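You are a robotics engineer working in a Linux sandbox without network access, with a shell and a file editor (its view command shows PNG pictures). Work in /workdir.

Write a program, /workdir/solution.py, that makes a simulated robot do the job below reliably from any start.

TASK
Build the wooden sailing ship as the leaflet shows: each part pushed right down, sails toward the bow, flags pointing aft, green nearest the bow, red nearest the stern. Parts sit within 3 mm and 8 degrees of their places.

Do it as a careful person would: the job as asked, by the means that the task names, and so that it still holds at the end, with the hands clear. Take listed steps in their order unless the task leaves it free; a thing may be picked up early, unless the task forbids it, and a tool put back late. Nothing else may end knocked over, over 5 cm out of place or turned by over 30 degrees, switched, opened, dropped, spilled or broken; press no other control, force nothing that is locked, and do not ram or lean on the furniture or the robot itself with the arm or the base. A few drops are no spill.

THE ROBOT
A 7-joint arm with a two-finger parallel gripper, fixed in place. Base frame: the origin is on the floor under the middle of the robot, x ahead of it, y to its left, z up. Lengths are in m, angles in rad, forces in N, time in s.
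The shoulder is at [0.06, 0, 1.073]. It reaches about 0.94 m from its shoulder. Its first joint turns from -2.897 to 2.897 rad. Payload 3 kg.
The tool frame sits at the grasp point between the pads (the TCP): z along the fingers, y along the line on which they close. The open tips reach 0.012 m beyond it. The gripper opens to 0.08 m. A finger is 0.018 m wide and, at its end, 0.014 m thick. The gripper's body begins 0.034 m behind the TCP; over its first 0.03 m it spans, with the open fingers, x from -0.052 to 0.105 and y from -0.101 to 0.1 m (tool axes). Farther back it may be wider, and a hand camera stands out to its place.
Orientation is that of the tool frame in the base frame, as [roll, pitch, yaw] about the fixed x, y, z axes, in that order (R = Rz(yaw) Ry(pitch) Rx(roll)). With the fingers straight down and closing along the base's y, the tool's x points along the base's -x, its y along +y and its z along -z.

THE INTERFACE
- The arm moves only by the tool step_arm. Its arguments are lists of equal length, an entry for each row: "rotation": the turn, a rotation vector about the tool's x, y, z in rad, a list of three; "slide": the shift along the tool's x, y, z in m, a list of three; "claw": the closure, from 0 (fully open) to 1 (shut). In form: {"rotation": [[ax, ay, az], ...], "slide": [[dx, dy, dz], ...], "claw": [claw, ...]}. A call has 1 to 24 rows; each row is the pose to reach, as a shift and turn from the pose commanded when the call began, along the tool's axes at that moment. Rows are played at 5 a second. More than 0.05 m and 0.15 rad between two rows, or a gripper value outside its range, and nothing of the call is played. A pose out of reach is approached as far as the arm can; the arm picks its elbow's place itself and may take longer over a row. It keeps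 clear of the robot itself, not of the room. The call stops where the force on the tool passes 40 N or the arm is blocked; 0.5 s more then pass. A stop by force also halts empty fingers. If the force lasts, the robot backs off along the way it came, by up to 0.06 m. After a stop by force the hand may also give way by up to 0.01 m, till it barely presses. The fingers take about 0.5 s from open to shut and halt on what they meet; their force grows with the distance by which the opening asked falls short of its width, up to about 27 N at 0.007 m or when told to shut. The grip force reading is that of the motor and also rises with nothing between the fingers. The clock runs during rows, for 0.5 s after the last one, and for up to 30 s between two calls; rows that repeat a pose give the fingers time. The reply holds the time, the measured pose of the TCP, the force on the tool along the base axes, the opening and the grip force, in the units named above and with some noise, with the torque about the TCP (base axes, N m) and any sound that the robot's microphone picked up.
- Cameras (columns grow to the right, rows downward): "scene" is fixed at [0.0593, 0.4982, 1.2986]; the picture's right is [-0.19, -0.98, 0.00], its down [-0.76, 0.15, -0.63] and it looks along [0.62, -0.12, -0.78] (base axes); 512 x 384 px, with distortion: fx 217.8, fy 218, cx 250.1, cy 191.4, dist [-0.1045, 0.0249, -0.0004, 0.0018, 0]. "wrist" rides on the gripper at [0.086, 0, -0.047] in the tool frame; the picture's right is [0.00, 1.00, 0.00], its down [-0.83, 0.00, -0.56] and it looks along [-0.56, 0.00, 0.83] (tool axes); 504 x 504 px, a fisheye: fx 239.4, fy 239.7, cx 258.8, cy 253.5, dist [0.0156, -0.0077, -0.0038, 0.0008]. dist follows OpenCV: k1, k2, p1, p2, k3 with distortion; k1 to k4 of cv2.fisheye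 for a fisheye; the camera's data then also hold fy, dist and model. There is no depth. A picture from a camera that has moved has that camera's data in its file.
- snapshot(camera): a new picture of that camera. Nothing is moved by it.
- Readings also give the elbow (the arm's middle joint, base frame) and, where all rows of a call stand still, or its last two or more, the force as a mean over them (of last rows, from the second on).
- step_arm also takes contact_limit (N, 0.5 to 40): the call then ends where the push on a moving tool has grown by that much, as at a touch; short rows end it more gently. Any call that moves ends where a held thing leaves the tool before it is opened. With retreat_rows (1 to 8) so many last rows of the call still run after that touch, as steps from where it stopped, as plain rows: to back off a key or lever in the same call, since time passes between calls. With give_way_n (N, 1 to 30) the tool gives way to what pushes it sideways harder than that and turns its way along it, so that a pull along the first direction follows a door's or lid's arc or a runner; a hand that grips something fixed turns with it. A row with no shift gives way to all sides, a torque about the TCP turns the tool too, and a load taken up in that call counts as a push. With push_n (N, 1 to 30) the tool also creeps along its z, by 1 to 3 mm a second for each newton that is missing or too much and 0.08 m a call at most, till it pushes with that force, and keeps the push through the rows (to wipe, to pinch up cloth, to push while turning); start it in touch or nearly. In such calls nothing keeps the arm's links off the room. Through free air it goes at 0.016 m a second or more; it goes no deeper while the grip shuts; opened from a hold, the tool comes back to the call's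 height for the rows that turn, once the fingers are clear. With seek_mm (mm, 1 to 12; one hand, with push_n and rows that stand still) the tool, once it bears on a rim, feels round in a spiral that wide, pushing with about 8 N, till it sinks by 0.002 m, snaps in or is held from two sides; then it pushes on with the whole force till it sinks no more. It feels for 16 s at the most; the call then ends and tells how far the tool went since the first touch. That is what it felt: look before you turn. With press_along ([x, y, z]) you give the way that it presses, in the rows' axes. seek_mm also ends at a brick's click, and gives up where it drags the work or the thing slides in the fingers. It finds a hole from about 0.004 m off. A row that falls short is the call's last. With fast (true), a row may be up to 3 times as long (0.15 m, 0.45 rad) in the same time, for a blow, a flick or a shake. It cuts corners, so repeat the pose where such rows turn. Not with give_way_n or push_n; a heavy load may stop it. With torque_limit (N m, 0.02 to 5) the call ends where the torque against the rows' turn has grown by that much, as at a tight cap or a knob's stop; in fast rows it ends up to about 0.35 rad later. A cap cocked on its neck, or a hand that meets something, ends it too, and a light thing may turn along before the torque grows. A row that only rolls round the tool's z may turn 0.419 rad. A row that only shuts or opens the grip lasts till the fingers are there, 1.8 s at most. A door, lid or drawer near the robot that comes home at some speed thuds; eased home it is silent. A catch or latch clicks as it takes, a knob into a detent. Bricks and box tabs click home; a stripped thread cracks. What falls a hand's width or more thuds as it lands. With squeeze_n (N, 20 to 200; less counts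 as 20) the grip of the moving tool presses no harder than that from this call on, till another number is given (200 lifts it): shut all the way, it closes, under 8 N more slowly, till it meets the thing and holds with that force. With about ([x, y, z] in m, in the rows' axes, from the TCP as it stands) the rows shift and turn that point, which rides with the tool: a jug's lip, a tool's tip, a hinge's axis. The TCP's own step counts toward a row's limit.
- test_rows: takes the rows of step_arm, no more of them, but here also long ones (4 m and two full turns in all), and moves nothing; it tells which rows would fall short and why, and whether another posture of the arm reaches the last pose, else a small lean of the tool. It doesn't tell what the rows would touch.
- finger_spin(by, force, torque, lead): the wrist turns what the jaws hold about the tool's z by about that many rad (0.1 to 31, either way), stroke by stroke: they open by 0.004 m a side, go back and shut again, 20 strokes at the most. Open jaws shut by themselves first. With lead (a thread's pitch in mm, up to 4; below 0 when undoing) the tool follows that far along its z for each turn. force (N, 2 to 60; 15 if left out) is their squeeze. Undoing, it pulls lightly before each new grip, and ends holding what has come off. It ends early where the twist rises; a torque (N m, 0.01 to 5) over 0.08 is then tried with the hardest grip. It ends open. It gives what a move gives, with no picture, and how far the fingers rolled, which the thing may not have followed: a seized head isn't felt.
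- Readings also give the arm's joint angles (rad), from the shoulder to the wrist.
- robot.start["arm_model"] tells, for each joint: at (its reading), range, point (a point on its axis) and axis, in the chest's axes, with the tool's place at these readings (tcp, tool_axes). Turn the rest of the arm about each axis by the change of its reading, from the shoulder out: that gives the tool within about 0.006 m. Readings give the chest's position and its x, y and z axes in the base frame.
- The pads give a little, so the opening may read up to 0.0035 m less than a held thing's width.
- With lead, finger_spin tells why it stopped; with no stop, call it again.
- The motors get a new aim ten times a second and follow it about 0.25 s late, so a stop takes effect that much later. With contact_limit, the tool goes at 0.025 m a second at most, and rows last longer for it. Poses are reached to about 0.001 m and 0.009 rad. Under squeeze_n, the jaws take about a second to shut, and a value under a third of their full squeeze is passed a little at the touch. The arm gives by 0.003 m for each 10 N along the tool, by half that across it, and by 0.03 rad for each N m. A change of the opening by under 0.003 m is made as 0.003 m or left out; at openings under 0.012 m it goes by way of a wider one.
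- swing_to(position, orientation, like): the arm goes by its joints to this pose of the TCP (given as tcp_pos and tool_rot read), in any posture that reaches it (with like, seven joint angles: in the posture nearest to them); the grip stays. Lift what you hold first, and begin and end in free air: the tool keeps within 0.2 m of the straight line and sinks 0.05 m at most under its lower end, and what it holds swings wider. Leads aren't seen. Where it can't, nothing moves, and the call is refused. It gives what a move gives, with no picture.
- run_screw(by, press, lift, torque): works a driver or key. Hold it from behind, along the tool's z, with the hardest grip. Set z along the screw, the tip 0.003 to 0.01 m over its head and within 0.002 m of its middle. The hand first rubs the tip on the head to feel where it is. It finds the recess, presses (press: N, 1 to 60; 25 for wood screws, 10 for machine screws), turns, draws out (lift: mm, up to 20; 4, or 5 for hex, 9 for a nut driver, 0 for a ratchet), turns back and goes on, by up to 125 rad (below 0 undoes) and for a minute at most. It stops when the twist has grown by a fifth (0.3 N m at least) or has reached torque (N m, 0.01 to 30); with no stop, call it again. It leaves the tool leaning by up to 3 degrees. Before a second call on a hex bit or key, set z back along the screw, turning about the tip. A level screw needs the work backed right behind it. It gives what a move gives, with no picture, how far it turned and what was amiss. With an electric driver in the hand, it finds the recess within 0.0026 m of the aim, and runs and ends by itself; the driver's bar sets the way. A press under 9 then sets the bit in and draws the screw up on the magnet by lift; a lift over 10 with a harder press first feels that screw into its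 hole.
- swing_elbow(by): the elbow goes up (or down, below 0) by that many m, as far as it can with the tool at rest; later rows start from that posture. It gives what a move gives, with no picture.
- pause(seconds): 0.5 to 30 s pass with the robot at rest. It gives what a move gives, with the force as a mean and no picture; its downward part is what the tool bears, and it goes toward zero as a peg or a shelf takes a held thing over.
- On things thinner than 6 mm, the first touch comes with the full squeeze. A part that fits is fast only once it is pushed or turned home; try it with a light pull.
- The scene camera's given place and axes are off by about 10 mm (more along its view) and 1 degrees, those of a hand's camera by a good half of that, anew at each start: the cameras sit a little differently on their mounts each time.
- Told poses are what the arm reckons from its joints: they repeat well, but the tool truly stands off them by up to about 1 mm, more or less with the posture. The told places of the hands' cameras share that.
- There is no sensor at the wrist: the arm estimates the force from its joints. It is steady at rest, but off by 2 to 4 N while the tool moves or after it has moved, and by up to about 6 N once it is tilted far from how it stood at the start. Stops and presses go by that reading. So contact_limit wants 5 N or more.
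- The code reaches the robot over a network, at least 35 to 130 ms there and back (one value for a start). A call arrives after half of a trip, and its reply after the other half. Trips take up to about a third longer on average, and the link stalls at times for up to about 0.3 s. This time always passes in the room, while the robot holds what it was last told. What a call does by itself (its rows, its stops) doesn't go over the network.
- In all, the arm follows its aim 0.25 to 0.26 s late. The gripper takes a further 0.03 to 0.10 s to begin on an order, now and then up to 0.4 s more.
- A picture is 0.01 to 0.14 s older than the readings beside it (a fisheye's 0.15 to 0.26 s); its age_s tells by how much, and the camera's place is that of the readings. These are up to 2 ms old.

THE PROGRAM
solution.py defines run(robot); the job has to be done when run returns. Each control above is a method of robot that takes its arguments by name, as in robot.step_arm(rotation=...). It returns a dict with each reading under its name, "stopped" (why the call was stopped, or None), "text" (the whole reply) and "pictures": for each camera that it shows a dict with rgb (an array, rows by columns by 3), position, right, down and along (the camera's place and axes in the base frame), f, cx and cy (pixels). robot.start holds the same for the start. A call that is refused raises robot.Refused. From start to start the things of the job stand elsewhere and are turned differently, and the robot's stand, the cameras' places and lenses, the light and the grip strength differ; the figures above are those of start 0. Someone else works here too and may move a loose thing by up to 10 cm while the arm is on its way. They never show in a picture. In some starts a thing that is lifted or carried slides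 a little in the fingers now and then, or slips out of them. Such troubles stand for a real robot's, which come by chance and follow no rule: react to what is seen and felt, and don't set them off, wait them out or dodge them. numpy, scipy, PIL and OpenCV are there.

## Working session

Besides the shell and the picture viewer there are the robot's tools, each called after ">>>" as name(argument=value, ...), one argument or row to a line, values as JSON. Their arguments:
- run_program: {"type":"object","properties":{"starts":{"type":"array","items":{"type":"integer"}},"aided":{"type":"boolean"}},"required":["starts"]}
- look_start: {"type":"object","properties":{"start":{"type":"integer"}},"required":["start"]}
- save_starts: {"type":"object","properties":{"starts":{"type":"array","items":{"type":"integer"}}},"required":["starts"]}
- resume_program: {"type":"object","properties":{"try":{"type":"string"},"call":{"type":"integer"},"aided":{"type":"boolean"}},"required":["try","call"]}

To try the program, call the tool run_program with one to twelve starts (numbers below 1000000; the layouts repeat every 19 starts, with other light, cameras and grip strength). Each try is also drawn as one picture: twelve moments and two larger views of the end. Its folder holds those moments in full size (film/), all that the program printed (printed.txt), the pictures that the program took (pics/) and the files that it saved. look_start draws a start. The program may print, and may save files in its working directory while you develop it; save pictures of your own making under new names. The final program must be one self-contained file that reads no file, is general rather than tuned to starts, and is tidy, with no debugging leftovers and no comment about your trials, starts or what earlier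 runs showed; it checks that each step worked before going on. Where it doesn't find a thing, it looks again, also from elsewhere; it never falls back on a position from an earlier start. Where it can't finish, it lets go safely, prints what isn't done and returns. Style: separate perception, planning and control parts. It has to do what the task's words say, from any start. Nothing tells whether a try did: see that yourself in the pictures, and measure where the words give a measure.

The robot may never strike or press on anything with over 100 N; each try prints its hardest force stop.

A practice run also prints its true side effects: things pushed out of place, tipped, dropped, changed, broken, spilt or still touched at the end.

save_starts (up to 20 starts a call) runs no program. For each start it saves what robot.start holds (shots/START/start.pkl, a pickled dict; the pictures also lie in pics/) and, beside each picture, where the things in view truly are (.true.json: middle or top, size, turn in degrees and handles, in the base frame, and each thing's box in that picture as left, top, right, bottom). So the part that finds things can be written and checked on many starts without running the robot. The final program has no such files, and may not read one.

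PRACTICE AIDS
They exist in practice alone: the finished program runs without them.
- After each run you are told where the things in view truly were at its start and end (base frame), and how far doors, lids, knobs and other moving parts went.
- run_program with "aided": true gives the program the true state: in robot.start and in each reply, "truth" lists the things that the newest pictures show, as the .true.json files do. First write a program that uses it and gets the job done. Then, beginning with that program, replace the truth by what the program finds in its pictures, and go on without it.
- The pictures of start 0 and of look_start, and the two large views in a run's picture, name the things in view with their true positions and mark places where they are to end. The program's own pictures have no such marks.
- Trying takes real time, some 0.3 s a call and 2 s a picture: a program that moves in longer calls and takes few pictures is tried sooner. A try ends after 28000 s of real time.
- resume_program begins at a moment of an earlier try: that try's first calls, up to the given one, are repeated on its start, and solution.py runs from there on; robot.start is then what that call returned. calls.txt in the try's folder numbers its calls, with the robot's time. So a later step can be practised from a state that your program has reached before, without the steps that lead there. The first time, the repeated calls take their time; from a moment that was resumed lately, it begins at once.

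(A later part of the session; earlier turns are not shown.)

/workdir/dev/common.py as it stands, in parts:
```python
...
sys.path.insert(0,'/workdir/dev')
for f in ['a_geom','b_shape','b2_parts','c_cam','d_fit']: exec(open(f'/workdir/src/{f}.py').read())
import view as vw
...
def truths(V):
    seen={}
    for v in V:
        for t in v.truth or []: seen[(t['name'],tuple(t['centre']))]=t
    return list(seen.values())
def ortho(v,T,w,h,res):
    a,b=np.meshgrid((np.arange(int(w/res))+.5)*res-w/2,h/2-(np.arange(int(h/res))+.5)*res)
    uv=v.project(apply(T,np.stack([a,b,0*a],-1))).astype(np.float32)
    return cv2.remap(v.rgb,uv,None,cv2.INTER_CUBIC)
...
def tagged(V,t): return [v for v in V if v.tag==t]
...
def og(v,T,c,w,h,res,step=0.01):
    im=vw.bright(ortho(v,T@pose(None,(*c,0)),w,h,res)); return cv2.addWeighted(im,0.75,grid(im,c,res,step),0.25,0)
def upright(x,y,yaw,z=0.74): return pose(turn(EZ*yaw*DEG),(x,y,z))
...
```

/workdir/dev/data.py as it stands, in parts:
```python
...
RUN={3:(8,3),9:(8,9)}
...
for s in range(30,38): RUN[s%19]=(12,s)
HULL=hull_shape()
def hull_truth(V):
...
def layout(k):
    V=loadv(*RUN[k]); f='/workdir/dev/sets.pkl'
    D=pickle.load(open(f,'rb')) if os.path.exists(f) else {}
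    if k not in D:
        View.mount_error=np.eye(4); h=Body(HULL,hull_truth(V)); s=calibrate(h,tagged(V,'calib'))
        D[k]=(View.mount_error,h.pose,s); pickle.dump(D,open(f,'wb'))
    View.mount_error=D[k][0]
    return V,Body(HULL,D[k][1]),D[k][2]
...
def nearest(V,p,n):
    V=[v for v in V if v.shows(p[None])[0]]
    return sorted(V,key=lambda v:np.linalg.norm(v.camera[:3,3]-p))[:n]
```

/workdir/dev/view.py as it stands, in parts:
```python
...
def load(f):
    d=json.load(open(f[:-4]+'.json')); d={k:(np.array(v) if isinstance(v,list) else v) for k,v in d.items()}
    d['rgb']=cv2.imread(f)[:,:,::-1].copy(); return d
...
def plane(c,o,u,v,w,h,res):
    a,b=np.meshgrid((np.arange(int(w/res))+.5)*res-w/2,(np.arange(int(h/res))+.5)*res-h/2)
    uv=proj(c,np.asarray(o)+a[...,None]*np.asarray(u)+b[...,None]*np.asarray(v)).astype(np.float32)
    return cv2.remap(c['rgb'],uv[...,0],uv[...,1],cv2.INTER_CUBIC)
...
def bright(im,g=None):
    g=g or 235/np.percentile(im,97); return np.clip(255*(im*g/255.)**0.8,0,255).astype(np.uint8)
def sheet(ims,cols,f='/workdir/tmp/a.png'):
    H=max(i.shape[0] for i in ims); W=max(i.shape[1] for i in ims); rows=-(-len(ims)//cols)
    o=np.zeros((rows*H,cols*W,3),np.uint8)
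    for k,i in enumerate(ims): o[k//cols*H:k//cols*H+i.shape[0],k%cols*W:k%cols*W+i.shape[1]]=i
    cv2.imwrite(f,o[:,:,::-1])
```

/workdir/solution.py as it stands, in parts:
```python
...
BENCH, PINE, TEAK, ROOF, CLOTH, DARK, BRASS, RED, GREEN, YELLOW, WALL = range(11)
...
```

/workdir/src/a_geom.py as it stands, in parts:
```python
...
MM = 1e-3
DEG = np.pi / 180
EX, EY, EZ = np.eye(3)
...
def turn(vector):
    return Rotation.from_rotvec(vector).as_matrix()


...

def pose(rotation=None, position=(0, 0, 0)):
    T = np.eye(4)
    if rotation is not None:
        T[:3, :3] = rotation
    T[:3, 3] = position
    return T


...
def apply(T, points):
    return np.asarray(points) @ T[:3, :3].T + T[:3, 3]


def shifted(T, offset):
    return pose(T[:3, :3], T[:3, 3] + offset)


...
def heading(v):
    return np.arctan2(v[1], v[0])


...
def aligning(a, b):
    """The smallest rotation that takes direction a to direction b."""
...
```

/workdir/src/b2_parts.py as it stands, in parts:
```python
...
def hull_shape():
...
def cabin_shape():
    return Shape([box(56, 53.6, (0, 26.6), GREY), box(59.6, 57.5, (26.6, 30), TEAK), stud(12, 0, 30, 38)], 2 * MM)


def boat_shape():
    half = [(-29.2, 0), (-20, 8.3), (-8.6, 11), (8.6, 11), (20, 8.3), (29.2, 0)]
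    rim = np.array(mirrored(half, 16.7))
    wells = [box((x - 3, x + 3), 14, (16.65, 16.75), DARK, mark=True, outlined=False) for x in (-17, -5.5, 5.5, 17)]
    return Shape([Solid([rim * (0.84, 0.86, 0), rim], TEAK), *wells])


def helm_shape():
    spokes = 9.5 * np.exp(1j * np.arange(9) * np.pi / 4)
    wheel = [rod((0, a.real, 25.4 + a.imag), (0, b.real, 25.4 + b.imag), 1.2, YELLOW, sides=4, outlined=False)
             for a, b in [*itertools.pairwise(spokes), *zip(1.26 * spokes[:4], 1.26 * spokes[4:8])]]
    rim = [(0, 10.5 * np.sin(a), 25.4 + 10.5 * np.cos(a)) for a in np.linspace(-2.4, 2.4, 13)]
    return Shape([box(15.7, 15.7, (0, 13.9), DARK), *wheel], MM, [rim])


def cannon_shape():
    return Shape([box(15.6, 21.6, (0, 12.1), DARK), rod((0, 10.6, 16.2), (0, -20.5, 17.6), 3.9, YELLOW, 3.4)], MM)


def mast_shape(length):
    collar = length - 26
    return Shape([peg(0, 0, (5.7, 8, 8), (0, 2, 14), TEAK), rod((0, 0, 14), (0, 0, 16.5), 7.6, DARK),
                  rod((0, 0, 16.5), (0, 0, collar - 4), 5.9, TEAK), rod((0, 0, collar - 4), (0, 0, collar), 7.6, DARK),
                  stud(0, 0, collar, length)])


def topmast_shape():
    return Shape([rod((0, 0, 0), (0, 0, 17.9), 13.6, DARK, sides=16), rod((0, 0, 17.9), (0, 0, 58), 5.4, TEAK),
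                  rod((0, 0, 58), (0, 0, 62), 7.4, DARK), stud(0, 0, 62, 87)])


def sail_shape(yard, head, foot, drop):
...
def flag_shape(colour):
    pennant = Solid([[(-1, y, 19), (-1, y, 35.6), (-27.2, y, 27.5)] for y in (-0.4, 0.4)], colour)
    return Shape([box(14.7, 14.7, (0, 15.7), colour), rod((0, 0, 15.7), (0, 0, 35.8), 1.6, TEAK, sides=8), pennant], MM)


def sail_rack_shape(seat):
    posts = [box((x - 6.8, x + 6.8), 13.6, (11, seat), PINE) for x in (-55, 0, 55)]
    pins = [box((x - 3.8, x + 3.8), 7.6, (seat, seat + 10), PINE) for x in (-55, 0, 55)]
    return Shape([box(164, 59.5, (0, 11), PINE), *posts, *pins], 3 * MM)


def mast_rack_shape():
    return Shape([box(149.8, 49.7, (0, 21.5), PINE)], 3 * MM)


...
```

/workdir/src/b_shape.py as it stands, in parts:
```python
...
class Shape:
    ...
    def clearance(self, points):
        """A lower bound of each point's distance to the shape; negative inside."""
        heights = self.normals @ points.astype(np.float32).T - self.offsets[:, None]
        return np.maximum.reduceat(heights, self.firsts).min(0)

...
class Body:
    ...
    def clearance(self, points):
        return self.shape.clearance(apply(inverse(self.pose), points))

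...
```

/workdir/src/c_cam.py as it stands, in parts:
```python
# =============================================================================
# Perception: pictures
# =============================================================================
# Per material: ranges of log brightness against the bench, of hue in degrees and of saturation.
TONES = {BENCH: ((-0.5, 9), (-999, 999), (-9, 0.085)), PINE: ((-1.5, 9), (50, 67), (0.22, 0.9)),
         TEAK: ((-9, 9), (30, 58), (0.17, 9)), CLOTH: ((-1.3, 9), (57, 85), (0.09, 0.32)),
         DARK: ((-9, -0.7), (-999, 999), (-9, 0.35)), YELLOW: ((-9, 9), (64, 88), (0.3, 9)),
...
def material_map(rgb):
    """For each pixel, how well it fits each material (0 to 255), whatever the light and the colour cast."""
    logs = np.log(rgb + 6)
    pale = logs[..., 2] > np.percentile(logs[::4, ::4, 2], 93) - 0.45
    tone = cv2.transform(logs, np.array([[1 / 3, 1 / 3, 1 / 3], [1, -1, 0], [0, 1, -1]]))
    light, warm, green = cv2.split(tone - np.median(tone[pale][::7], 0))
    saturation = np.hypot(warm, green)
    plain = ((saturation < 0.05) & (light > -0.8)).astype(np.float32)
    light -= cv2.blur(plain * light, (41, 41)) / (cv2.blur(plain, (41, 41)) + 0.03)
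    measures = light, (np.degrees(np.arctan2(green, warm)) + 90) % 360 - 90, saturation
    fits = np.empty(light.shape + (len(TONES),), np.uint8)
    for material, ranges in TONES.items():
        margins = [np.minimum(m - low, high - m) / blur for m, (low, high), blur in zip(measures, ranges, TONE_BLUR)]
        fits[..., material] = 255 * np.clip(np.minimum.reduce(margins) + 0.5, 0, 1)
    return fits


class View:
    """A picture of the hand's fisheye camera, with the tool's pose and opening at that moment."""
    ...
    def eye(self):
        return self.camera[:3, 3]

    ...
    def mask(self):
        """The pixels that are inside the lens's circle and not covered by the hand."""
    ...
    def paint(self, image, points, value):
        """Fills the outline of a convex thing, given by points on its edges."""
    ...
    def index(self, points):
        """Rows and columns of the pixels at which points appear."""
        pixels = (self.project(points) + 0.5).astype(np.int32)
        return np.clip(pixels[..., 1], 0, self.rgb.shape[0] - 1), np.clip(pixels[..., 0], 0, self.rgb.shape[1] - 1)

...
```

View /workdir/tmp/a.png

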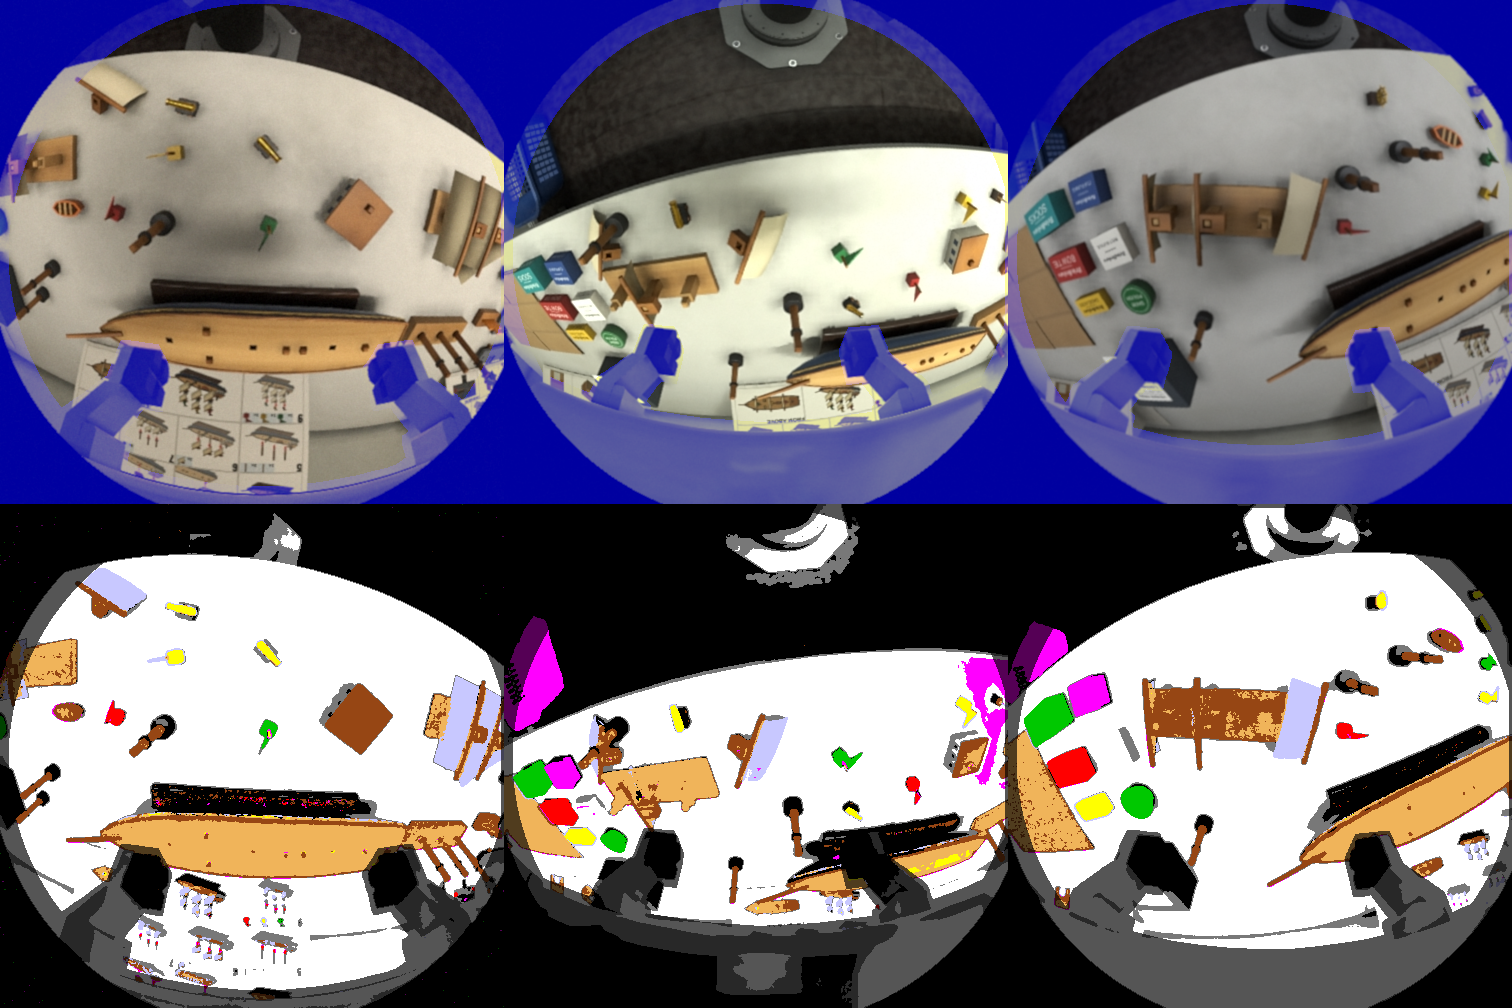

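```bash
cd /workdir && python - <<'E'
s=open('src/c_cam.py').read()
s=s.replace("PINE: ((-1.5, 9), (50, 67), (0.22, 0.9))","PINE: ((-1.5, 9), (45, 69), (0.22, 0.9))").replace("TEAK: ((-9, 9), (30, 58), (0.17, 9))","TEAK: ((-9, 9), (28, 60), (0.17, 9))")
s=s.replace('''    pale = logs[..., 2] > np.percentile(logs[::4, ::4, 2], 93) - 0.45
''','''    glaring = (rgb > 245).any(2) & (rgb > 215).all(2)
    pale = ~glaring & (logs[..., 2] > np.percentile(logs[::4, ::4, 2], 93) - 0.45)
''').replace("    saturation = np.hypot(warm, green)\n","    saturation = np.hypot(warm, green) * ~glaring\n")
open('src/c_cam.py','w').write(s)
E
cat > src/b3_kinds.py <<'E'
class Kind:
    """A kind of thing: its shape, how many the kit has, and the heights above the bench at which it may sit upright."""

    def __init__(self, name, shape, count, perches=(), tumbles=True):
        self.name, self.shape, self.count, self.perches = name, shape, count, perches
        self.rests = self.resting_poses() if tumbles else [(np.eye(4), 1.0)]

    def resting_poses(self):
        """The poses in which it stays on a level top at z = 0, each with the tilt that would topple it."""
        shape = self.shape
        centre = np.average(shape.skin_points, 0, np.where(shape.skin_materials == CLOTH, 0.15, 1))
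        rests = []
        for *outward, offset in ConvexHull(shape.corners).equations:
            if all(T[2, :3] @ outward > -0.998 for T, _ in rests):
                T = pose(aligning(outward, -EZ), -offset * EZ)
                corners, (x, y, height) = apply(T, shape.corners), apply(T, centre)
                support = ConvexHull(corners[corners[:, 2] < 0.3 * MM, :2], qhull_options="QJ")
                margin = -(support.equations @ (x, y, 1)).max()
                if margin > 0:
                    rests.append((shifted(T, (-x, -y, 0)), np.arctan2(margin, height)))
        return rests


CABIN = Kind("cabin", cabin_shape(), 1)
BOAT = Kind("lifeboat", boat_shape(), 1)
HELM = Kind("helm", helm_shape(), 1)
CANNON = Kind("cannon", cannon_shape(), 2)
SHORT_MAST = Kind("short mast", mast_shape(112), 2, [7 * MM])
LONG_MAST = Kind("long mast", mast_shape(132), 1, [7 * MM])
LARGE_SAIL = Kind("large sail", sail_shape(63.8, 55, 61.8, 38.2), 3, [58.9 * MM])
TOPMAST = Kind("topmast", topmast_shape(), 3)
SMALL_SAIL = Kind("small sail", sail_shape(47.8, 40.3, 45.4, 29.3), 3, [48.9 * MM])
FLAGS = [Kind(f"{name} flag", flag_shape(colour), 1) for name, colour in (("green", GREEN), ("yellow", YELLOW), ("red", RED))]
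PARTS = [CABIN, BOAT, HELM, CANNON, SHORT_MAST, LONG_MAST, LARGE_SAIL, TOPMAST, SMALL_SAIL, *FLAGS]
HULL = Kind("hull", hull_shape(), 1, tumbles=False)
RACKS = [Kind("mast rack", mast_rack_shape(), 1, tumbles=False),
         Kind("rack of the large sails", sail_rack_shape(58.9), 1, tumbles=False),
         Kind("rack of the small sails", sail_rack_shape(48.9), 1, tumbles=False)]


E
sed -i "s/\['a_geom','b_shape','b2_parts','c_cam','d_fit'\]/['a_geom','b_shape','b2_parts','b3_kinds','c_cam','d_fit']/" dev/common.py
sed -i "s/^HULL=hull_shape()/HULLS=HULL.shape/; s/Body(HULL,/Body(HULLS,/g" dev/data.py
cat > tmp/t1.py <<'E'
import sys; sys.path.insert(0,'dev')
from data import *
for k in PARTS[:10]:
    print(k.name,len(k.rests),[(T[2,:3].round(2).tolist(),round(a/DEG)) for T,a in k.rests][:12])
E
time python tmp/t1.py
```

```text
cabin 6 [([0.0, 1.0, 0.07], 27), ([1.0, 0.0, 0.07], 26), ([-1.0, 0.0, 0.07], 26), ([-0.0, -1.0, 0.07], 27), ([0.0, 0.0, 1.0], 59), ([0.2, 0.0, -0.98], 26)]
lifeboat 4 [([-0.0, -0.0, -1.0], 55), ([-0.0, 1.0, 0.09], 37), ([0.0, 0.0, 1.0], 46), ([-0.0, -1.0, 0.09], 37)]
helm 10 [([-0.0, 0.99, 0.17], 23), ([-0.0, -0.99, 0.17], 23), ([0.53, 0.85, 0.0], 9), ([0.96, 0.0, -0.27], 20), ([0.53, -0.85, 0.0], 9), ([-0.53, 0.85, 0.0], 9), ([-0.53, -0.85, 0.0], 9), ([-0.96, 0.0, -0.27], 20), ([0.0, 0.0, 1.0], 28), ([-0.0, -0.0, -1.0], 2)]
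cannon 9 [([-0.0, 0.82, 0.57], 11), ([-0.83, 0.0, -0.56], 17), ([-0.42, 0.82, 0.38], 0), ([0.83, 0.0, -0.56], 17), ([0.0, -1.0, -0.0], 32), ([0.42, 0.82, 0.38], 0), ([0.0, 0.0, 1.0], 39), ([1.0, 0.0, 0.0], 17), ([-1.0, 0.0, 0.0], 17)]
short mast 14 [([0.97, 0.26, 0.0], 15), ([0.97, -0.26, 0.0], 15), ([0.26, 0.97, 0.0], 15), ([0.71, 0.71, 0.0], 15), ([-0.26, 0.97, 0.0], 15), ([0.26, -0.97, 0.0], 15), ([0.71, -0.71, 0.0], 15), ([-0.97, -0.26, 0.0], 15), ([-0.71, 0.71, 0.0], 15), ([-0.97, 0.26, 0.0], 15), ([-0.26, -0.97, 0.0], 15), ([-0.71, -0.71, 0.0], 15)]
long mast 14 [([0.71, -0.71, 0.0], 15), ([0.26, -0.97, 0.0], 15), ([0.26, 0.97, 0.0], 15), ([0.71, 0.71, 0.0], 15), ([0.97, -0.26, 0.0], 15), ([0.97, 0.26, 0.0], 15), ([-0.26, 0.97, 0.0], 15), ([-0.71, 0.71, 0.0], 15), ([-0.71, -0.71, 0.0], 15), ([-0.26, -0.97, 0.0], 15), ([-0.0, -0.0, -1.0], 2), ([-0.97, 0.26, 0.0], 15)]
large sail 9 [([0.91, -0.41, 0.0], 3), ([0.91, 0.41, 0.0], 3), ([-0.07, -1.0, 0.07], 1), ([-0.07, 1.0, 0.07], 1), ([0.74, 0.0, 0.68], 39), ([-0.95, 0.0, -0.32], 29), ([1.0, 0.0, 0.0], 4), ([-0.0, -0.0, -1.0], 4), ([-0.47, 0.0, -0.88], 6)]
topmast 26 [([0.83, 0.55, -0.12], 9), ([-0.83, -0.55, -0.12], 9), ([-0.19, -0.97, -0.13], 7), ([-0.55, -0.83, -0.12], 9), ([-0.83, 0.55, -0.12], 9), ([0.19, -0.97, -0.13], 7), ([0.55, -0.83, -0.12], 9), ([-0.06, -0.99, -0.14], 1), ([0.06, -0.99, -0.14], 1), ([0.55, 0.83, -0.12], 9), ([0.19, 0.97, -0.13], 7), ([0.97, 0.19, -0.13], 7)]
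small sail 9 [([0.79, 0.55, 0.26], 1), ([0.84, -0.54, 0.0], 7), ([0.84, 0.54, 0.0], 7), ([0.79, -0.55, 0.26], 1), ([0.64, 0.0, 0.77], 41), ([-0.92, 0.0, -0.38], 9), ([1.0, 0.0, 0.0], 9), ([-0.0, -0.0, -1.0], 16), ([-0.47, 0.0, -0.88], 12)]
green flag 9 [([-0.0, -0.96, -0.27], 4), ([-0.0, 0.96, -0.27], 4), ([0.31, 0.0, -0.95], 3), ([-0.96, 0.0, -0.27], 7), ([0.0, 0.0, 1.0], 19), ([-0.0, -1.0, 0.0], 12), ([-1.0, 0.0, 0.0], 9), ([0.81, 0.0, 0.59], 24), ([0.0, 1.0, 0.0], 12)]
real	0m2.274s
user	0m2.685s
sys	0m0.268s
```

```bash
cd /workdir
cat > src/e_find.py <<'E'
# =============================================================================
# Perception: finding things
# =============================================================================

class Volume:
    """A box of space above the bench in cells, with what the views tell about each cell's material."""

    CELL = 3 * MM

    def __init__(self, corner, size, views, screens):
        """corner is the pose of the box's low corner; screens are bodies known to block the sight."""
        self.frame = corner @ np.diag([self.CELL] * 3 + [1]) @ pose(None, (0.5, 0.5, 0.5))
        self.unframe = np.linalg.inv(self.frame)
        self.counts = np.ceil(np.array(size) / self.CELL).astype(int)
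        self.evidence = np.zeros((*self.counts, len(TONES)), np.uint8)
        sights = [self.sight(view, screens) for view in views]
        for x, y in itertools.product(range(0, self.counts[0], 30), range(0, self.counts[1], 30)):
            self.fill(np.mgrid[x:min(x + 30, self.counts[0]), y:min(y + 30, self.counts[1]), :self.counts[2]]
                      .reshape(3, -1).T, sights)

    @staticmethod
    def sight(view, screens):
        """The view, where it surely shows bare bench, and how far it sees at each pixel."""
        depth = np.where(view.mask, 9, 0).astype(np.float32)
        for body in screens:
            for solid in body.shape.solids:
                covered = np.zeros(depth.shape, np.uint8)
                view.paint(covered, apply(body.pose, solid.wire), 1)
                depth[covered > 0] = 0
        bare = cv2.erode(np.ascontiguousarray(view.materials[..., BENCH]), np.ones((3, 3))) > 150
        return view, bare & view.mask, depth > 0

    def fill(self, cells, sights):
        points = apply(self.frame, cells).astype(np.float32)
        middle = points.mean(0)
        sights = sorted(sights, key=lambda s: np.linalg.norm(s[0].eye - middle))
        sights = [s for s in sights if s[0].mask[s[0].index(points[::997])].any()][:10]
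        doubts = np.zeros(len(points), np.uint8)
        for view, bare, _ in sights:
            doubts += bare[view.index(points)]
            cells, points, doubts = cells[doubts < 2], points[doubts < 2], doubts[doubts < 2]
        total, weight = np.zeros((len(points), len(TONES)), np.float32), np.zeros(len(points), np.float32)
        for view, _, clear in sights:
            at = view.index(points)
            near = clear[at] / np.float32(np.sum((view.eye - middle) ** 2) / 0.05)
            total += near[:, None] * view.materials[at]
            weight += near
        total /= weight[:, None] + 0.2
        total[:, BENCH] = np.clip(255 - 2 * total[:, BENCH], 1, 255)
        self.evidence[tuple(cells.T)] = total / (1 + doubts[:, None])

    def cells_with(self, material, least):
        cells = np.argwhere(self.evidence[..., material] > 255 * least)
        return apply(self.frame, cells)

    def look_up(self, poses, points, materials):
        """The evidence for the materials at the points, for each of the poses."""
        poses = (self.unframe @ poses).astype(np.float32)
        cells = (poses[:, :3, :3] @ points.T.astype(np.float32) + poses[:, :3, 3:] + 0.5).astype(np.int32)
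        x, y, z = (np.clip(cells[:, k], 0, self.counts[k] - 1) for k in range(3))
        inside = (x == cells[:, 0]) & (y == cells[:, 1]) & (abs(z - cells[:, 2]) < 2)
        return self.evidence[x, y, z, materials] * inside / np.float32(255)

    def erase(self, body):
        """Takes out the cells that the body accounts for."""
        ends = apply(self.unframe @ body.pose, body.shape.corners)
        low, high = np.maximum(ends.min(0) - 2, 0).astype(int), np.maximum(ends.max(0) + 3, 0).astype(int)
        cells = np.argwhere(self.evidence[low[0]:high[0], low[1]:high[1], low[2]:high[2], BENCH]) + low
        self.evidence[tuple(cells[body.clearance(apply(self.frame, cells)) < self.CELL].T)] = 0


@functools.cache
def probes(shape, count):
    """Points to test a pose with: on the skin, shared out among its materials, and in the air around it."""
    shares = np.sqrt(np.bincount(shape.skin_materials) / len(shape.skin_materials))
    shares[shares < 0.25] = 0
    picks = [np.flatnonzero(shape.skin_materials == m)[:int(count * share / shares.sum())] for m, share in enumerate(shares)]
    picks = np.concatenate(picks)
    around = shape.skin_points[:5 * count] + 7 * MM * shape.skin_normals[:5 * count]
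    return shape.skin_points[picks], shape.skin_materials[picks], around[shape.clearance(around) > 6 * MM][:count]


def likeness(volume, shape, poses, count):
    """How well the volume shows the shape at each of the poses."""
    skin, materials, around = probes(shape, count)
    found = volume.look_up(poses, skin, materials)
    each = np.array([found[:, materials == m].mean(1) for m in np.unique(materials) if m != GREY])
    crowded = volume.look_up(poses, around, BENCH).mean(1)
    return np.exp(np.log(each + 0.02).mean(0)) * (1 - crowded)


def propose(volume, kind, bench_z, rng, count, loosely=False):
    """Likely poses of a kind: at rest on the bench or its rack or, loosely, anyhow."""
    shape = kind.shape
    material = max(set(shape.skin_materials), key=lambda m: (m in (CLOTH, YELLOW, RED, GREEN), np.sum(shape.skin_materials == m)))
    cells, anchors = volume.cells_with(material, 0.35), shape.skin_points[shape.skin_materials == material]
    if not len(cells):
        return []
    tries = 30000
    upright = [T for T, _ in kind.rests if T[2, 2] > 0.99] + [pose(None, EZ * z) for z in kind.perches]
    rests = np.array([T for T, _ in kind.rests] + upright * len(kind.rests))
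    poses = rests[rng.integers(len(rests), size=tries)]
    anchors = anchors[rng.integers(len(anchors), size=tries), :, None]
    if loosely:
        poses[:, :3, :3] = turn(rng.normal(0, 0.3, (tries, 3))) @ turn(np.outer(rng.uniform(0, 7, tries), EY))
    poses[:, :3] = turn(np.outer(rng.uniform(0, 2 * np.pi, tries), EZ)) @ poses[:, :3]
    anchors = (poses[:, :3, :3] @ anchors)[..., 0] + poses[:, :3, 3]
    if loosely:
        poses[:, :3, 3] += cells[rng.integers(len(cells), size=tries)] - anchors
    else:
        cells = cells[np.argsort(cells[:, 2])]
        first, last = (np.searchsorted(cells[:, 2], bench_z + anchors[:, 2] + side * 4 * MM) for side in (-1, 1))
        chosen = np.minimum(first + (rng.random(tries) * (last - first)).astype(int), len(cells) - 1)
        poses[:, :3, 3] += np.c_[cells[chosen, :2] - anchors[:, :2], np.full(tries, bench_z)]
    freedom = np.ones(6) if loosely else np.array([1, 1, 0, 0, 0, 1])
    scores = likeness(volume, shape, poses, 30)
    for keep, brood, step in ((30 * count, 20, 5), (12 * count, 20, 4), (6 * count, 30, 3), (3 * count, 30, 2), (2 * count, 50, 1.2)):
        poses = np.repeat(poses[distinct(shape, poses, scores, keep)], brood, 0)
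        twists = rng.normal(size=(len(poses), 6)) * freedom * step * MM * np.repeat([1, 1.5 / shape.radius], 3)
        twists[::brood] = 0
        middles = poses[:, :3, :3] @ shape.middle + poses[:, :3, 3]
        poses[:, :3, :3] = turn(twists[:, 3:]) @ poses[:, :3, :3]
        poses[:, :3, 3] = middles + twists[:, :3] - poses[:, :3, :3] @ shape.middle
        scores = likeness(volume, shape, poses, 80 if step > 3 else 200)
    return [(poses[k], scores[k]) for k in distinct(shape, poses, scores, count)]


def distinct(shape, poses, scores, count):
    """The indices of the best poses: no two alike, and only a few at any one place."""
    order = np.argsort(-scores)[:3000]
    middles = poses[order, :3, :3] @ shape.middle + poses[order, :3, 3]
    turns = poses[order, :3, :3].reshape(-1, 9)
    merit, chosen = scores[order].copy(), []
    while len(chosen) < count and merit.max() > 0.02:
        best = merit.argmax()
        chosen.append(order[best])
        apart = np.linalg.norm(middles - middles[best], axis=1)
        merit[apart < 15 * MM] *= 0.85
        merit[(apart < 6 * MM) & (turns @ turns[best] > 2.85)] = 0
    return chosen
E
sed -i "s/'c_cam','d_fit'\]/'c_cam','d_fit','e_find']/" dev/common.py
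cat >> dev/data.py <<'E'
def bench_corner(h):
    c=h.pose[:3,3]; ang=np.round(heading(c)/DEG/45)*45*DEG
    return pose(turn(EZ*(ang-np.pi/2)),c*[1,1,0]+0.74*EZ)@pose(None,(-0.65,-0.4,0))
E
cat > tmp/t1.py <<'E'
import sys; sys.path.insert(0,'dev')
from data import *
k=int(sys.argv[1]); V,h,s=layout(k); S=tagged(V,'survey')
t=time.time(); vol=Volume(bench_corner(h),(1.3,0.66,0.15),S,[h]); print(time.time()-t,(vol.evidence[...,0]>0).sum()); vol.erase(h)
E=vol.evidence; occ=E[...,0]>128
H=np.where(occ.any(2),E.shape[2]-np.argmax(occ[:,:,::-1],2),0)
COL=np.array([(0,0,0),(240,180,90),(150,70,20),(200,200,255),(40,40,90),(255,255,0),(255,0,0),(0,200,0),(120,120,120)])
M=E.max(2).astype(float); M[...,0]=70
f=lambda a:cv2.resize(np.ascontiguousarray(a.transpose(1,0,2)[::-1]).astype(np.uint8),None,fx=3,fy=3,interpolation=0)
vw.sheet([f(cv2.applyColorMap((H*5).astype(np.uint8),cv2.COLORMAP_TURBO)[...,::-1]),f(COL[M.argmax(2)])],1)
rng=np.random.default_rng(0); T=truths(V)
for kind in RACKS+PARTS:
    t=time.time(); P=propose(vol,kind,0.74,rng,8)
    def nm(p):
        m=apply(p,kind.shape.middle); x=min(T,key=lambda x:np.linalg.norm(m-x['centre'])); d=np.linalg.norm(m-x['centre'])
        return (x['name'][-8:]+':%.0f'%(d*1e3)) if d<0.02 else '%.2f,%.2f'%tuple(m[:2])
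    print(kind.name,round(time.time()-t,2),' | '.join('%.2f %s'%(s,nm(p)) for p,s in P))
E
time python tmp/t1.py 10
```

```text
9.60805058479309 1429954
mast rack 0.62 0.68 0.63,0.15 | 0.65 0.61,0.17 | 0.62 0.13,0.58 | 0.62 0.64,0.13 | 0.59 0.43,0.73 | 0.58 0.59,0.18 | 0.57 0.14,0.56 | 0.54 0.66,0.12
rack of the large sails 0.57 0.51 0.62,0.15 | 0.49 0.44,0.73 | 0.48 rge sail:15 | 0.47 0.61,0.16 | 0.46 0.60,0.18 | 0.46 0.63,0.14 | 0.44 0.59,0.19 | 0.43 rge sail:16
rack of the small sails 0.66 0.50 0.62,0.16 | 0.47 0.61,0.16 | 0.47 0.43,0.74 | 0.46 0.61,0.14 | 0.45 0.44,0.73 | 0.45 0.63,0.14 | 0.45 0.60,0.18 | 0.45 0.58,0.20
cabin 1.0 0.72 ip cabin:0 | 0.61 ip cabin:16 | 0.70 ip cabin:2 | 0.51 0.67,0.13 | 0.49 0.12,0.88 | 0.49 ip cabin:19 | 0.49 0.45,0.69 | 0.57 ip cabin:16
lifeboat 0.7 0.33 0.72,0.59 | 0.32 0.78,0.39 | 0.29 0.80,0.39 | 0.28 0.77,0.29 | 0.27 0.80,0.38 | 0.31 0.71,0.60 | 0.26 0.43,0.18 | 0.25 0.76,0.27
helm 0.91 0.59 hip helm:1 | 0.56 hip helm:2 | 0.42 l cannon:9 | 0.38 l cannon:3 | 0.52 hip helm:1 | 0.40 l cannon:1 | 0.37 l cannon:8 | 0.49 hip helm:1
cannon 0.45 0.55 l cannon:2 | 0.53 l cannon:3 | 0.50 l cannon:7 | 0.48 l cannon:10 | 0.33 hip helm:11 | 0.33 hip helm:12 | 0.38 l cannon:9 | 0.44 l cannon:7
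short mast 0.49 0.42 ort mast:0 | 0.39 topmast:13 | 0.38 ort mast:1 | 0.37 0.76,0.28 | 0.33 topmast:13 | 0.38 ort mast:2 | 0.37 topmast:13 | 0.37 0.76,0.28
long mast 0.53 0.43 ong mast:1 | 0.37 0.79,0.39 | 0.42 ong mast:0 | 0.35 0.76,0.28 | 0.33 0.37,0.28 | 0.32 0.60,0.04 | 0.42 ong mast:1 | 0.34 0.76,0.28
large sail 0.47 0.38 all sail:3 | 0.35 all sail:15 | 0.34 all sail:4 | 0.33 rge sail:8 | 0.31 0.15,0.59 | 0.31 0.63,0.25 | 0.31 rge sail:13 | 0.29 rge sail:17
topmast 2.12 0.75 topmast:1 | 0.72 0.76,0.28 | 0.65 topmast:1 | 0.75 topmast:1 | 0.72 0.76,0.28 | 0.64 topmast:1 | 0.73 topmast:1 | 0.72 0.76,0.28
small sail 0.55 0.44 all sail:11 | 0.40 all sail:5 | 0.36 0.63,0.25 | 0.36 all sail:5 | 0.35 0.66,0.12 | 0.34 0.59,0.28 | 0.33 0.49,0.18 | 0.31 all sail:13
green flag 0.42 0.24 0.46,0.39 | 0.21 0.45,0.38 | 0.21 0.46,0.40 | 0.21 0.45,0.39 | 0.20 0.46,0.38 | 0.19 0.46,0.38 | 0.20 0.45,0.39 | 0.18 0.46,0.38
yellow flag 0.7 0.42 low flag:1 | 0.36 low flag:16 | 0.34 low flag:15 | 0.36 0.26,0.48 | 0.29 l cannon:9 | 0.29 l cannon:13 | 0.28 hip helm:12 | 0.26 l cannon:7
red flag 0.53 0.32 red flag:1 | 0.29 red flag:19 | 0.29 red flag:19 | 0.28 red flag:15 | 0.26 red flag:7 | 0.26 red flag:18 | 0.27 red flag:14 | 0.16 0.38,0.59
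real	0m28.764s
user	0m20.549s
sys	0m11.863s
```

View /workdir/tmp/a.png

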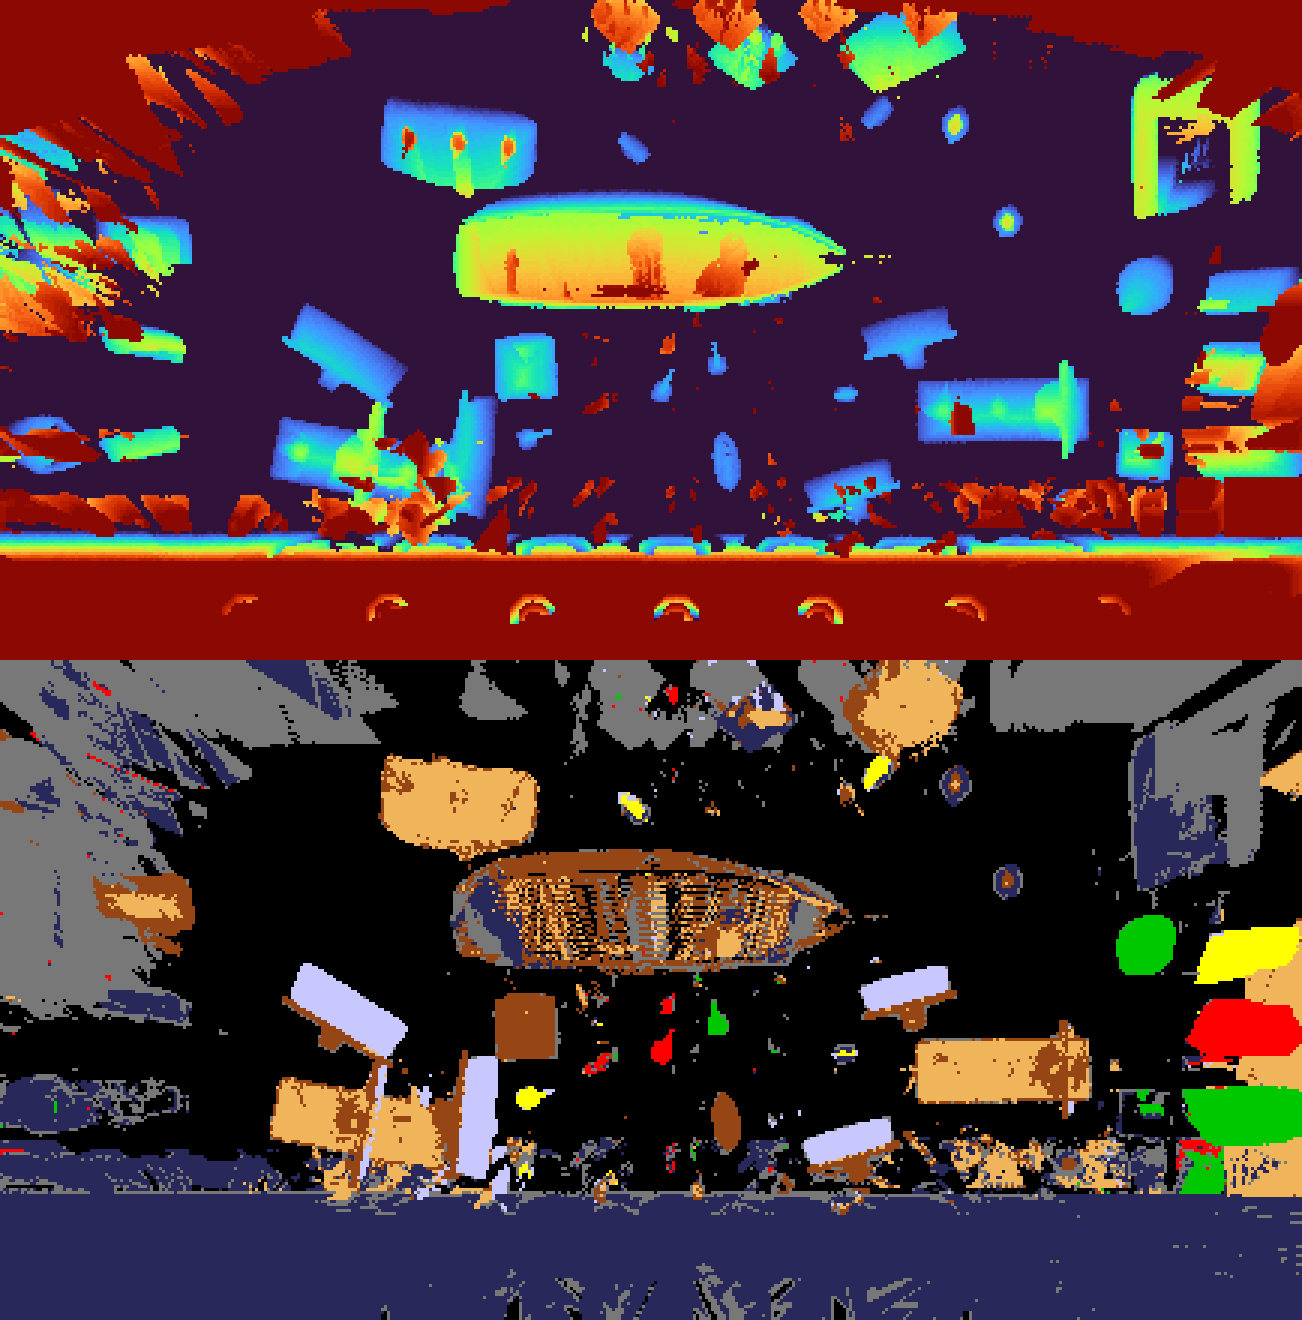

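```bash
cd /workdir && cat > tmp/t1.py <<'E'
import sys; sys.path.insert(0,'dev')
from data import *
ims=[]
for k in (0,11,6,2):
    V,h,s=layout(k); C=bench_corner(h)@pose(None,(0.65,0.4,0)); S=[v for v in V if v.tag!='over']
    mid=apply(C,(0.03,0.2,0.06)); vs=nearest(S,mid,7)
    G=[cv2.GaussianBlur(v.smooth[...,2],(0,0),1.5)-cv2.GaussianBlur(v.smooth[...,2],(0,0),8) for v in vs]
    a,b=np.meshgrid(np.linspace(-.15,.15,40),np.linspace(0.02,0.16,14)); L=np.stack([a,b,0*a],-1).reshape(-1,3)
    def score(T):
        P=(T[:,:3,:3]@L.T+T[:,:3,3:]).transpose(0,2,1).astype(np.float32); s=0;q=0
        for v,g in zip(vs,G):
            at=v.index(P); x=g[at]*v.mask[at]; s=s+x; q=q+x*x
        return (s*s-q).sum(1)/q.sum(1)
    mk=lambda y,o,l:C@pose(turn(EZ*y*DEG)@turn(EX*l*DEG),(0.03,o,0))
    par=[(y,o,l) for y in range(-12,13,3) for o in np.arange(0.05,0.3,0.006) for l in (55,60,65,70)]
    t=time.time(); sc=np.concatenate([score(np.array([mk(*p) for p in par[i:i+50]])) for i in range(0,len(par),50)]); p=np.array(par[sc.argmax()])
    for it in range(4):
        par=p+np.random.normal(size=(100,3))*[1,0.002,1.5]/(1+it); sc=score(np.array([mk(*x) for x in par])); p=par[sc.argmax()]
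    print(k,p,sc.max(),time.time()-t)
    T=mk(*p); v=tagged(V,'over')[0 if k==6 else 1]
    ims.append(og(vs[0],T,(0,0.15),0.6,0.4,0.0008,0.05))
    sc_=pickle.load(open(f'runs/{RUN[k][0]:03d}_start{RUN[k][1]}/views.pkl','rb'))['start']['pictures']['scene']
    if k==0: ims.append(vw.bright(vw.plane(dict(sc_,dist=np.array(sc_['dist']),position=np.array(sc_['position'])),apply(T,(0,0.15,0)),T[:3,0],-T[:3,1],0.6,0.4,0.0008)))
vw.sheet(ims[:4],2)
E
time python tmp/t1.py
```

```text
0 [-7.10938785  0.1303005  61.81730535] 4.4544873 0.7126946449279785
11 [ 9.38139194  0.12917162 60.74051043] 4.1888247 0.7277731895446777
6 [ 1.61162754  0.15664278 62.27221957] 4.408329 0.6602761745452881
2 [ 3.54248945  0.19881992 53.38973374] 3.827153 0.6157557964324951
real	0m5.916s
user	0m5.910s
sys	0m0.761s
```

View /workdir/tmp/a.png

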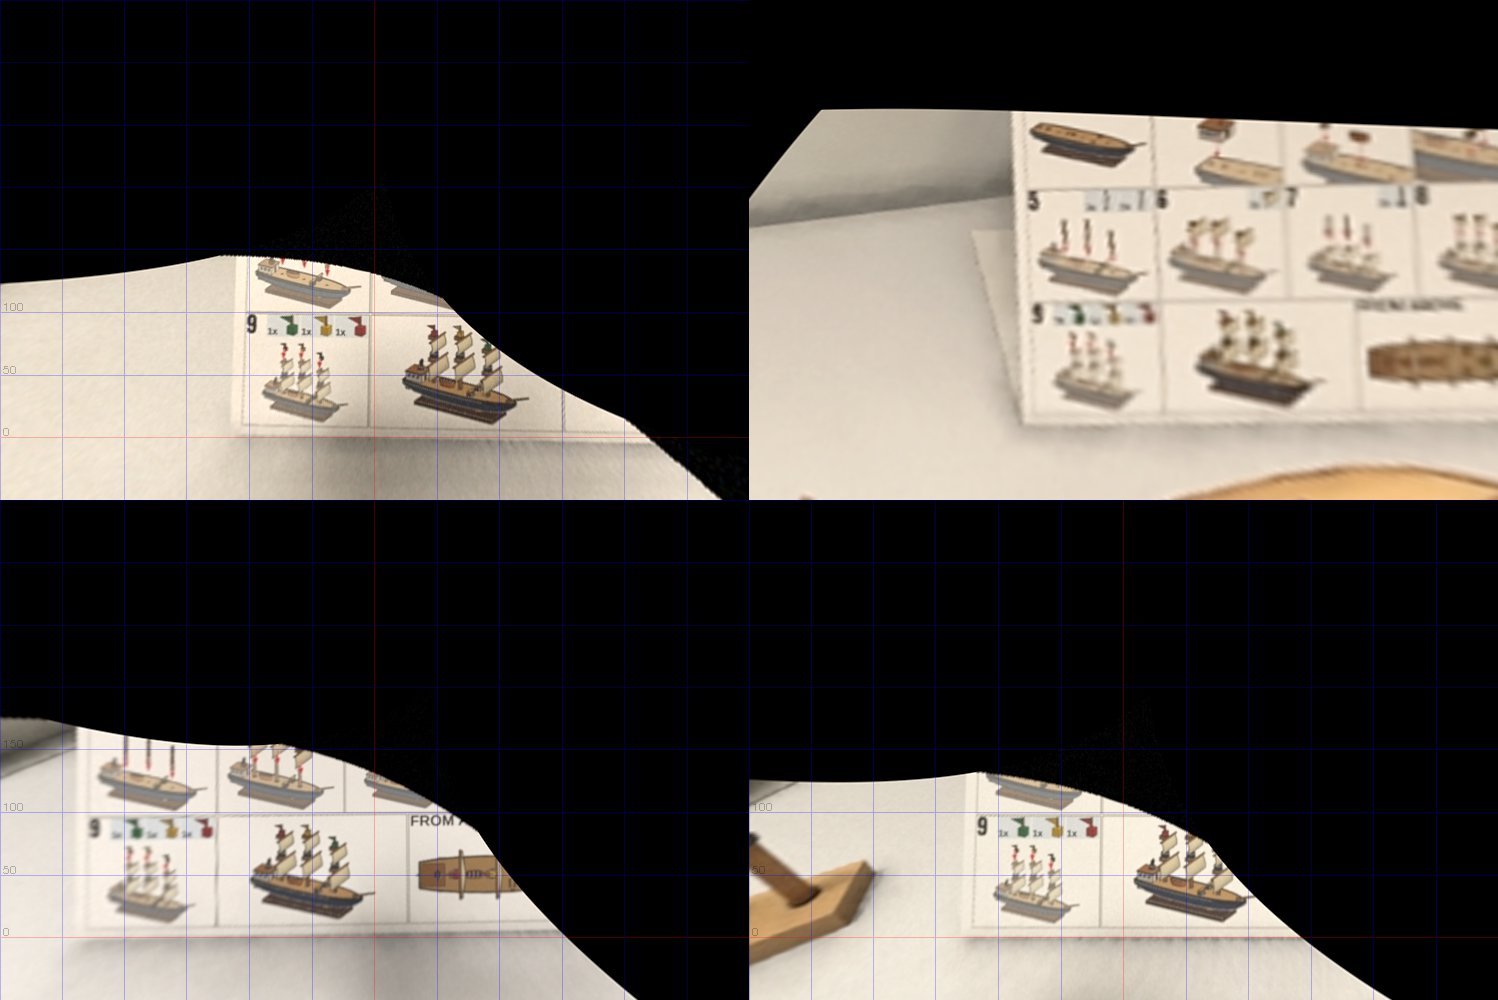

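```bash
cd /workdir && cat > tmp/t2.py <<'E'
import sys; sys.path.insert(0,'dev')
from data import *
ims=[]
for k,p,c in ((0,[-7.109,0.1303,61.8],(0.225,0.05)),(11,[9.38,0.1292,60.7],(0.1,0.05))):
    V,h,s=layout(k); C=bench_corner(h)@pose(None,(0.65,0.4,0))
    T=C@pose(turn(EZ*p[0]*DEG)@turn(EX*p[2]*DEG),(0.03,p[1],0))
    v=nearest(V,apply(T,(*c,0)),3)
    for x in v[:2]: ims.append(vw.bright(ortho(x,T@pose(None,(*c,0)),0.15,0.08,0.0002)))
vw.sheet(ims,2)
E
python tmp/t2.py; ls runs/002_start6/pics runs/003_start6/pics runs/004_start6/pics | head -60; ls tmp
```

```text
runs/002_start6/pics:
000_scene.json
000_scene.png
000_wrist.json
000_wrist.png

runs/003_start6/pics:
000_scene.json
000_scene.png
000_wrist.json
000_wrist.png
002_wrist.json
002_wrist.png
004_wrist.json
004_wrist.png
007_wrist.json
007_wrist.png

runs/004_start6/pics:
000_scene.json
000_scene.png
000_wrist.json
000_wrist.png
003_wrist.json
003_wrist.png
006_wrist.json
006_wrist.png
008_wrist.json
008_wrist.png
010_wrist.json
010_wrist.png
013_wrist.json
013_wrist.png
015_wrist.json
015_wrist.png
019_wrist.json
019_wrist.png
021_wrist.json
021_wrist.png
023_wrist.json
023_wrist.png
a.png
b.png
col.npy
m0.png
m12.png
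m18.png
m6.png
t1.py
t2.py
```

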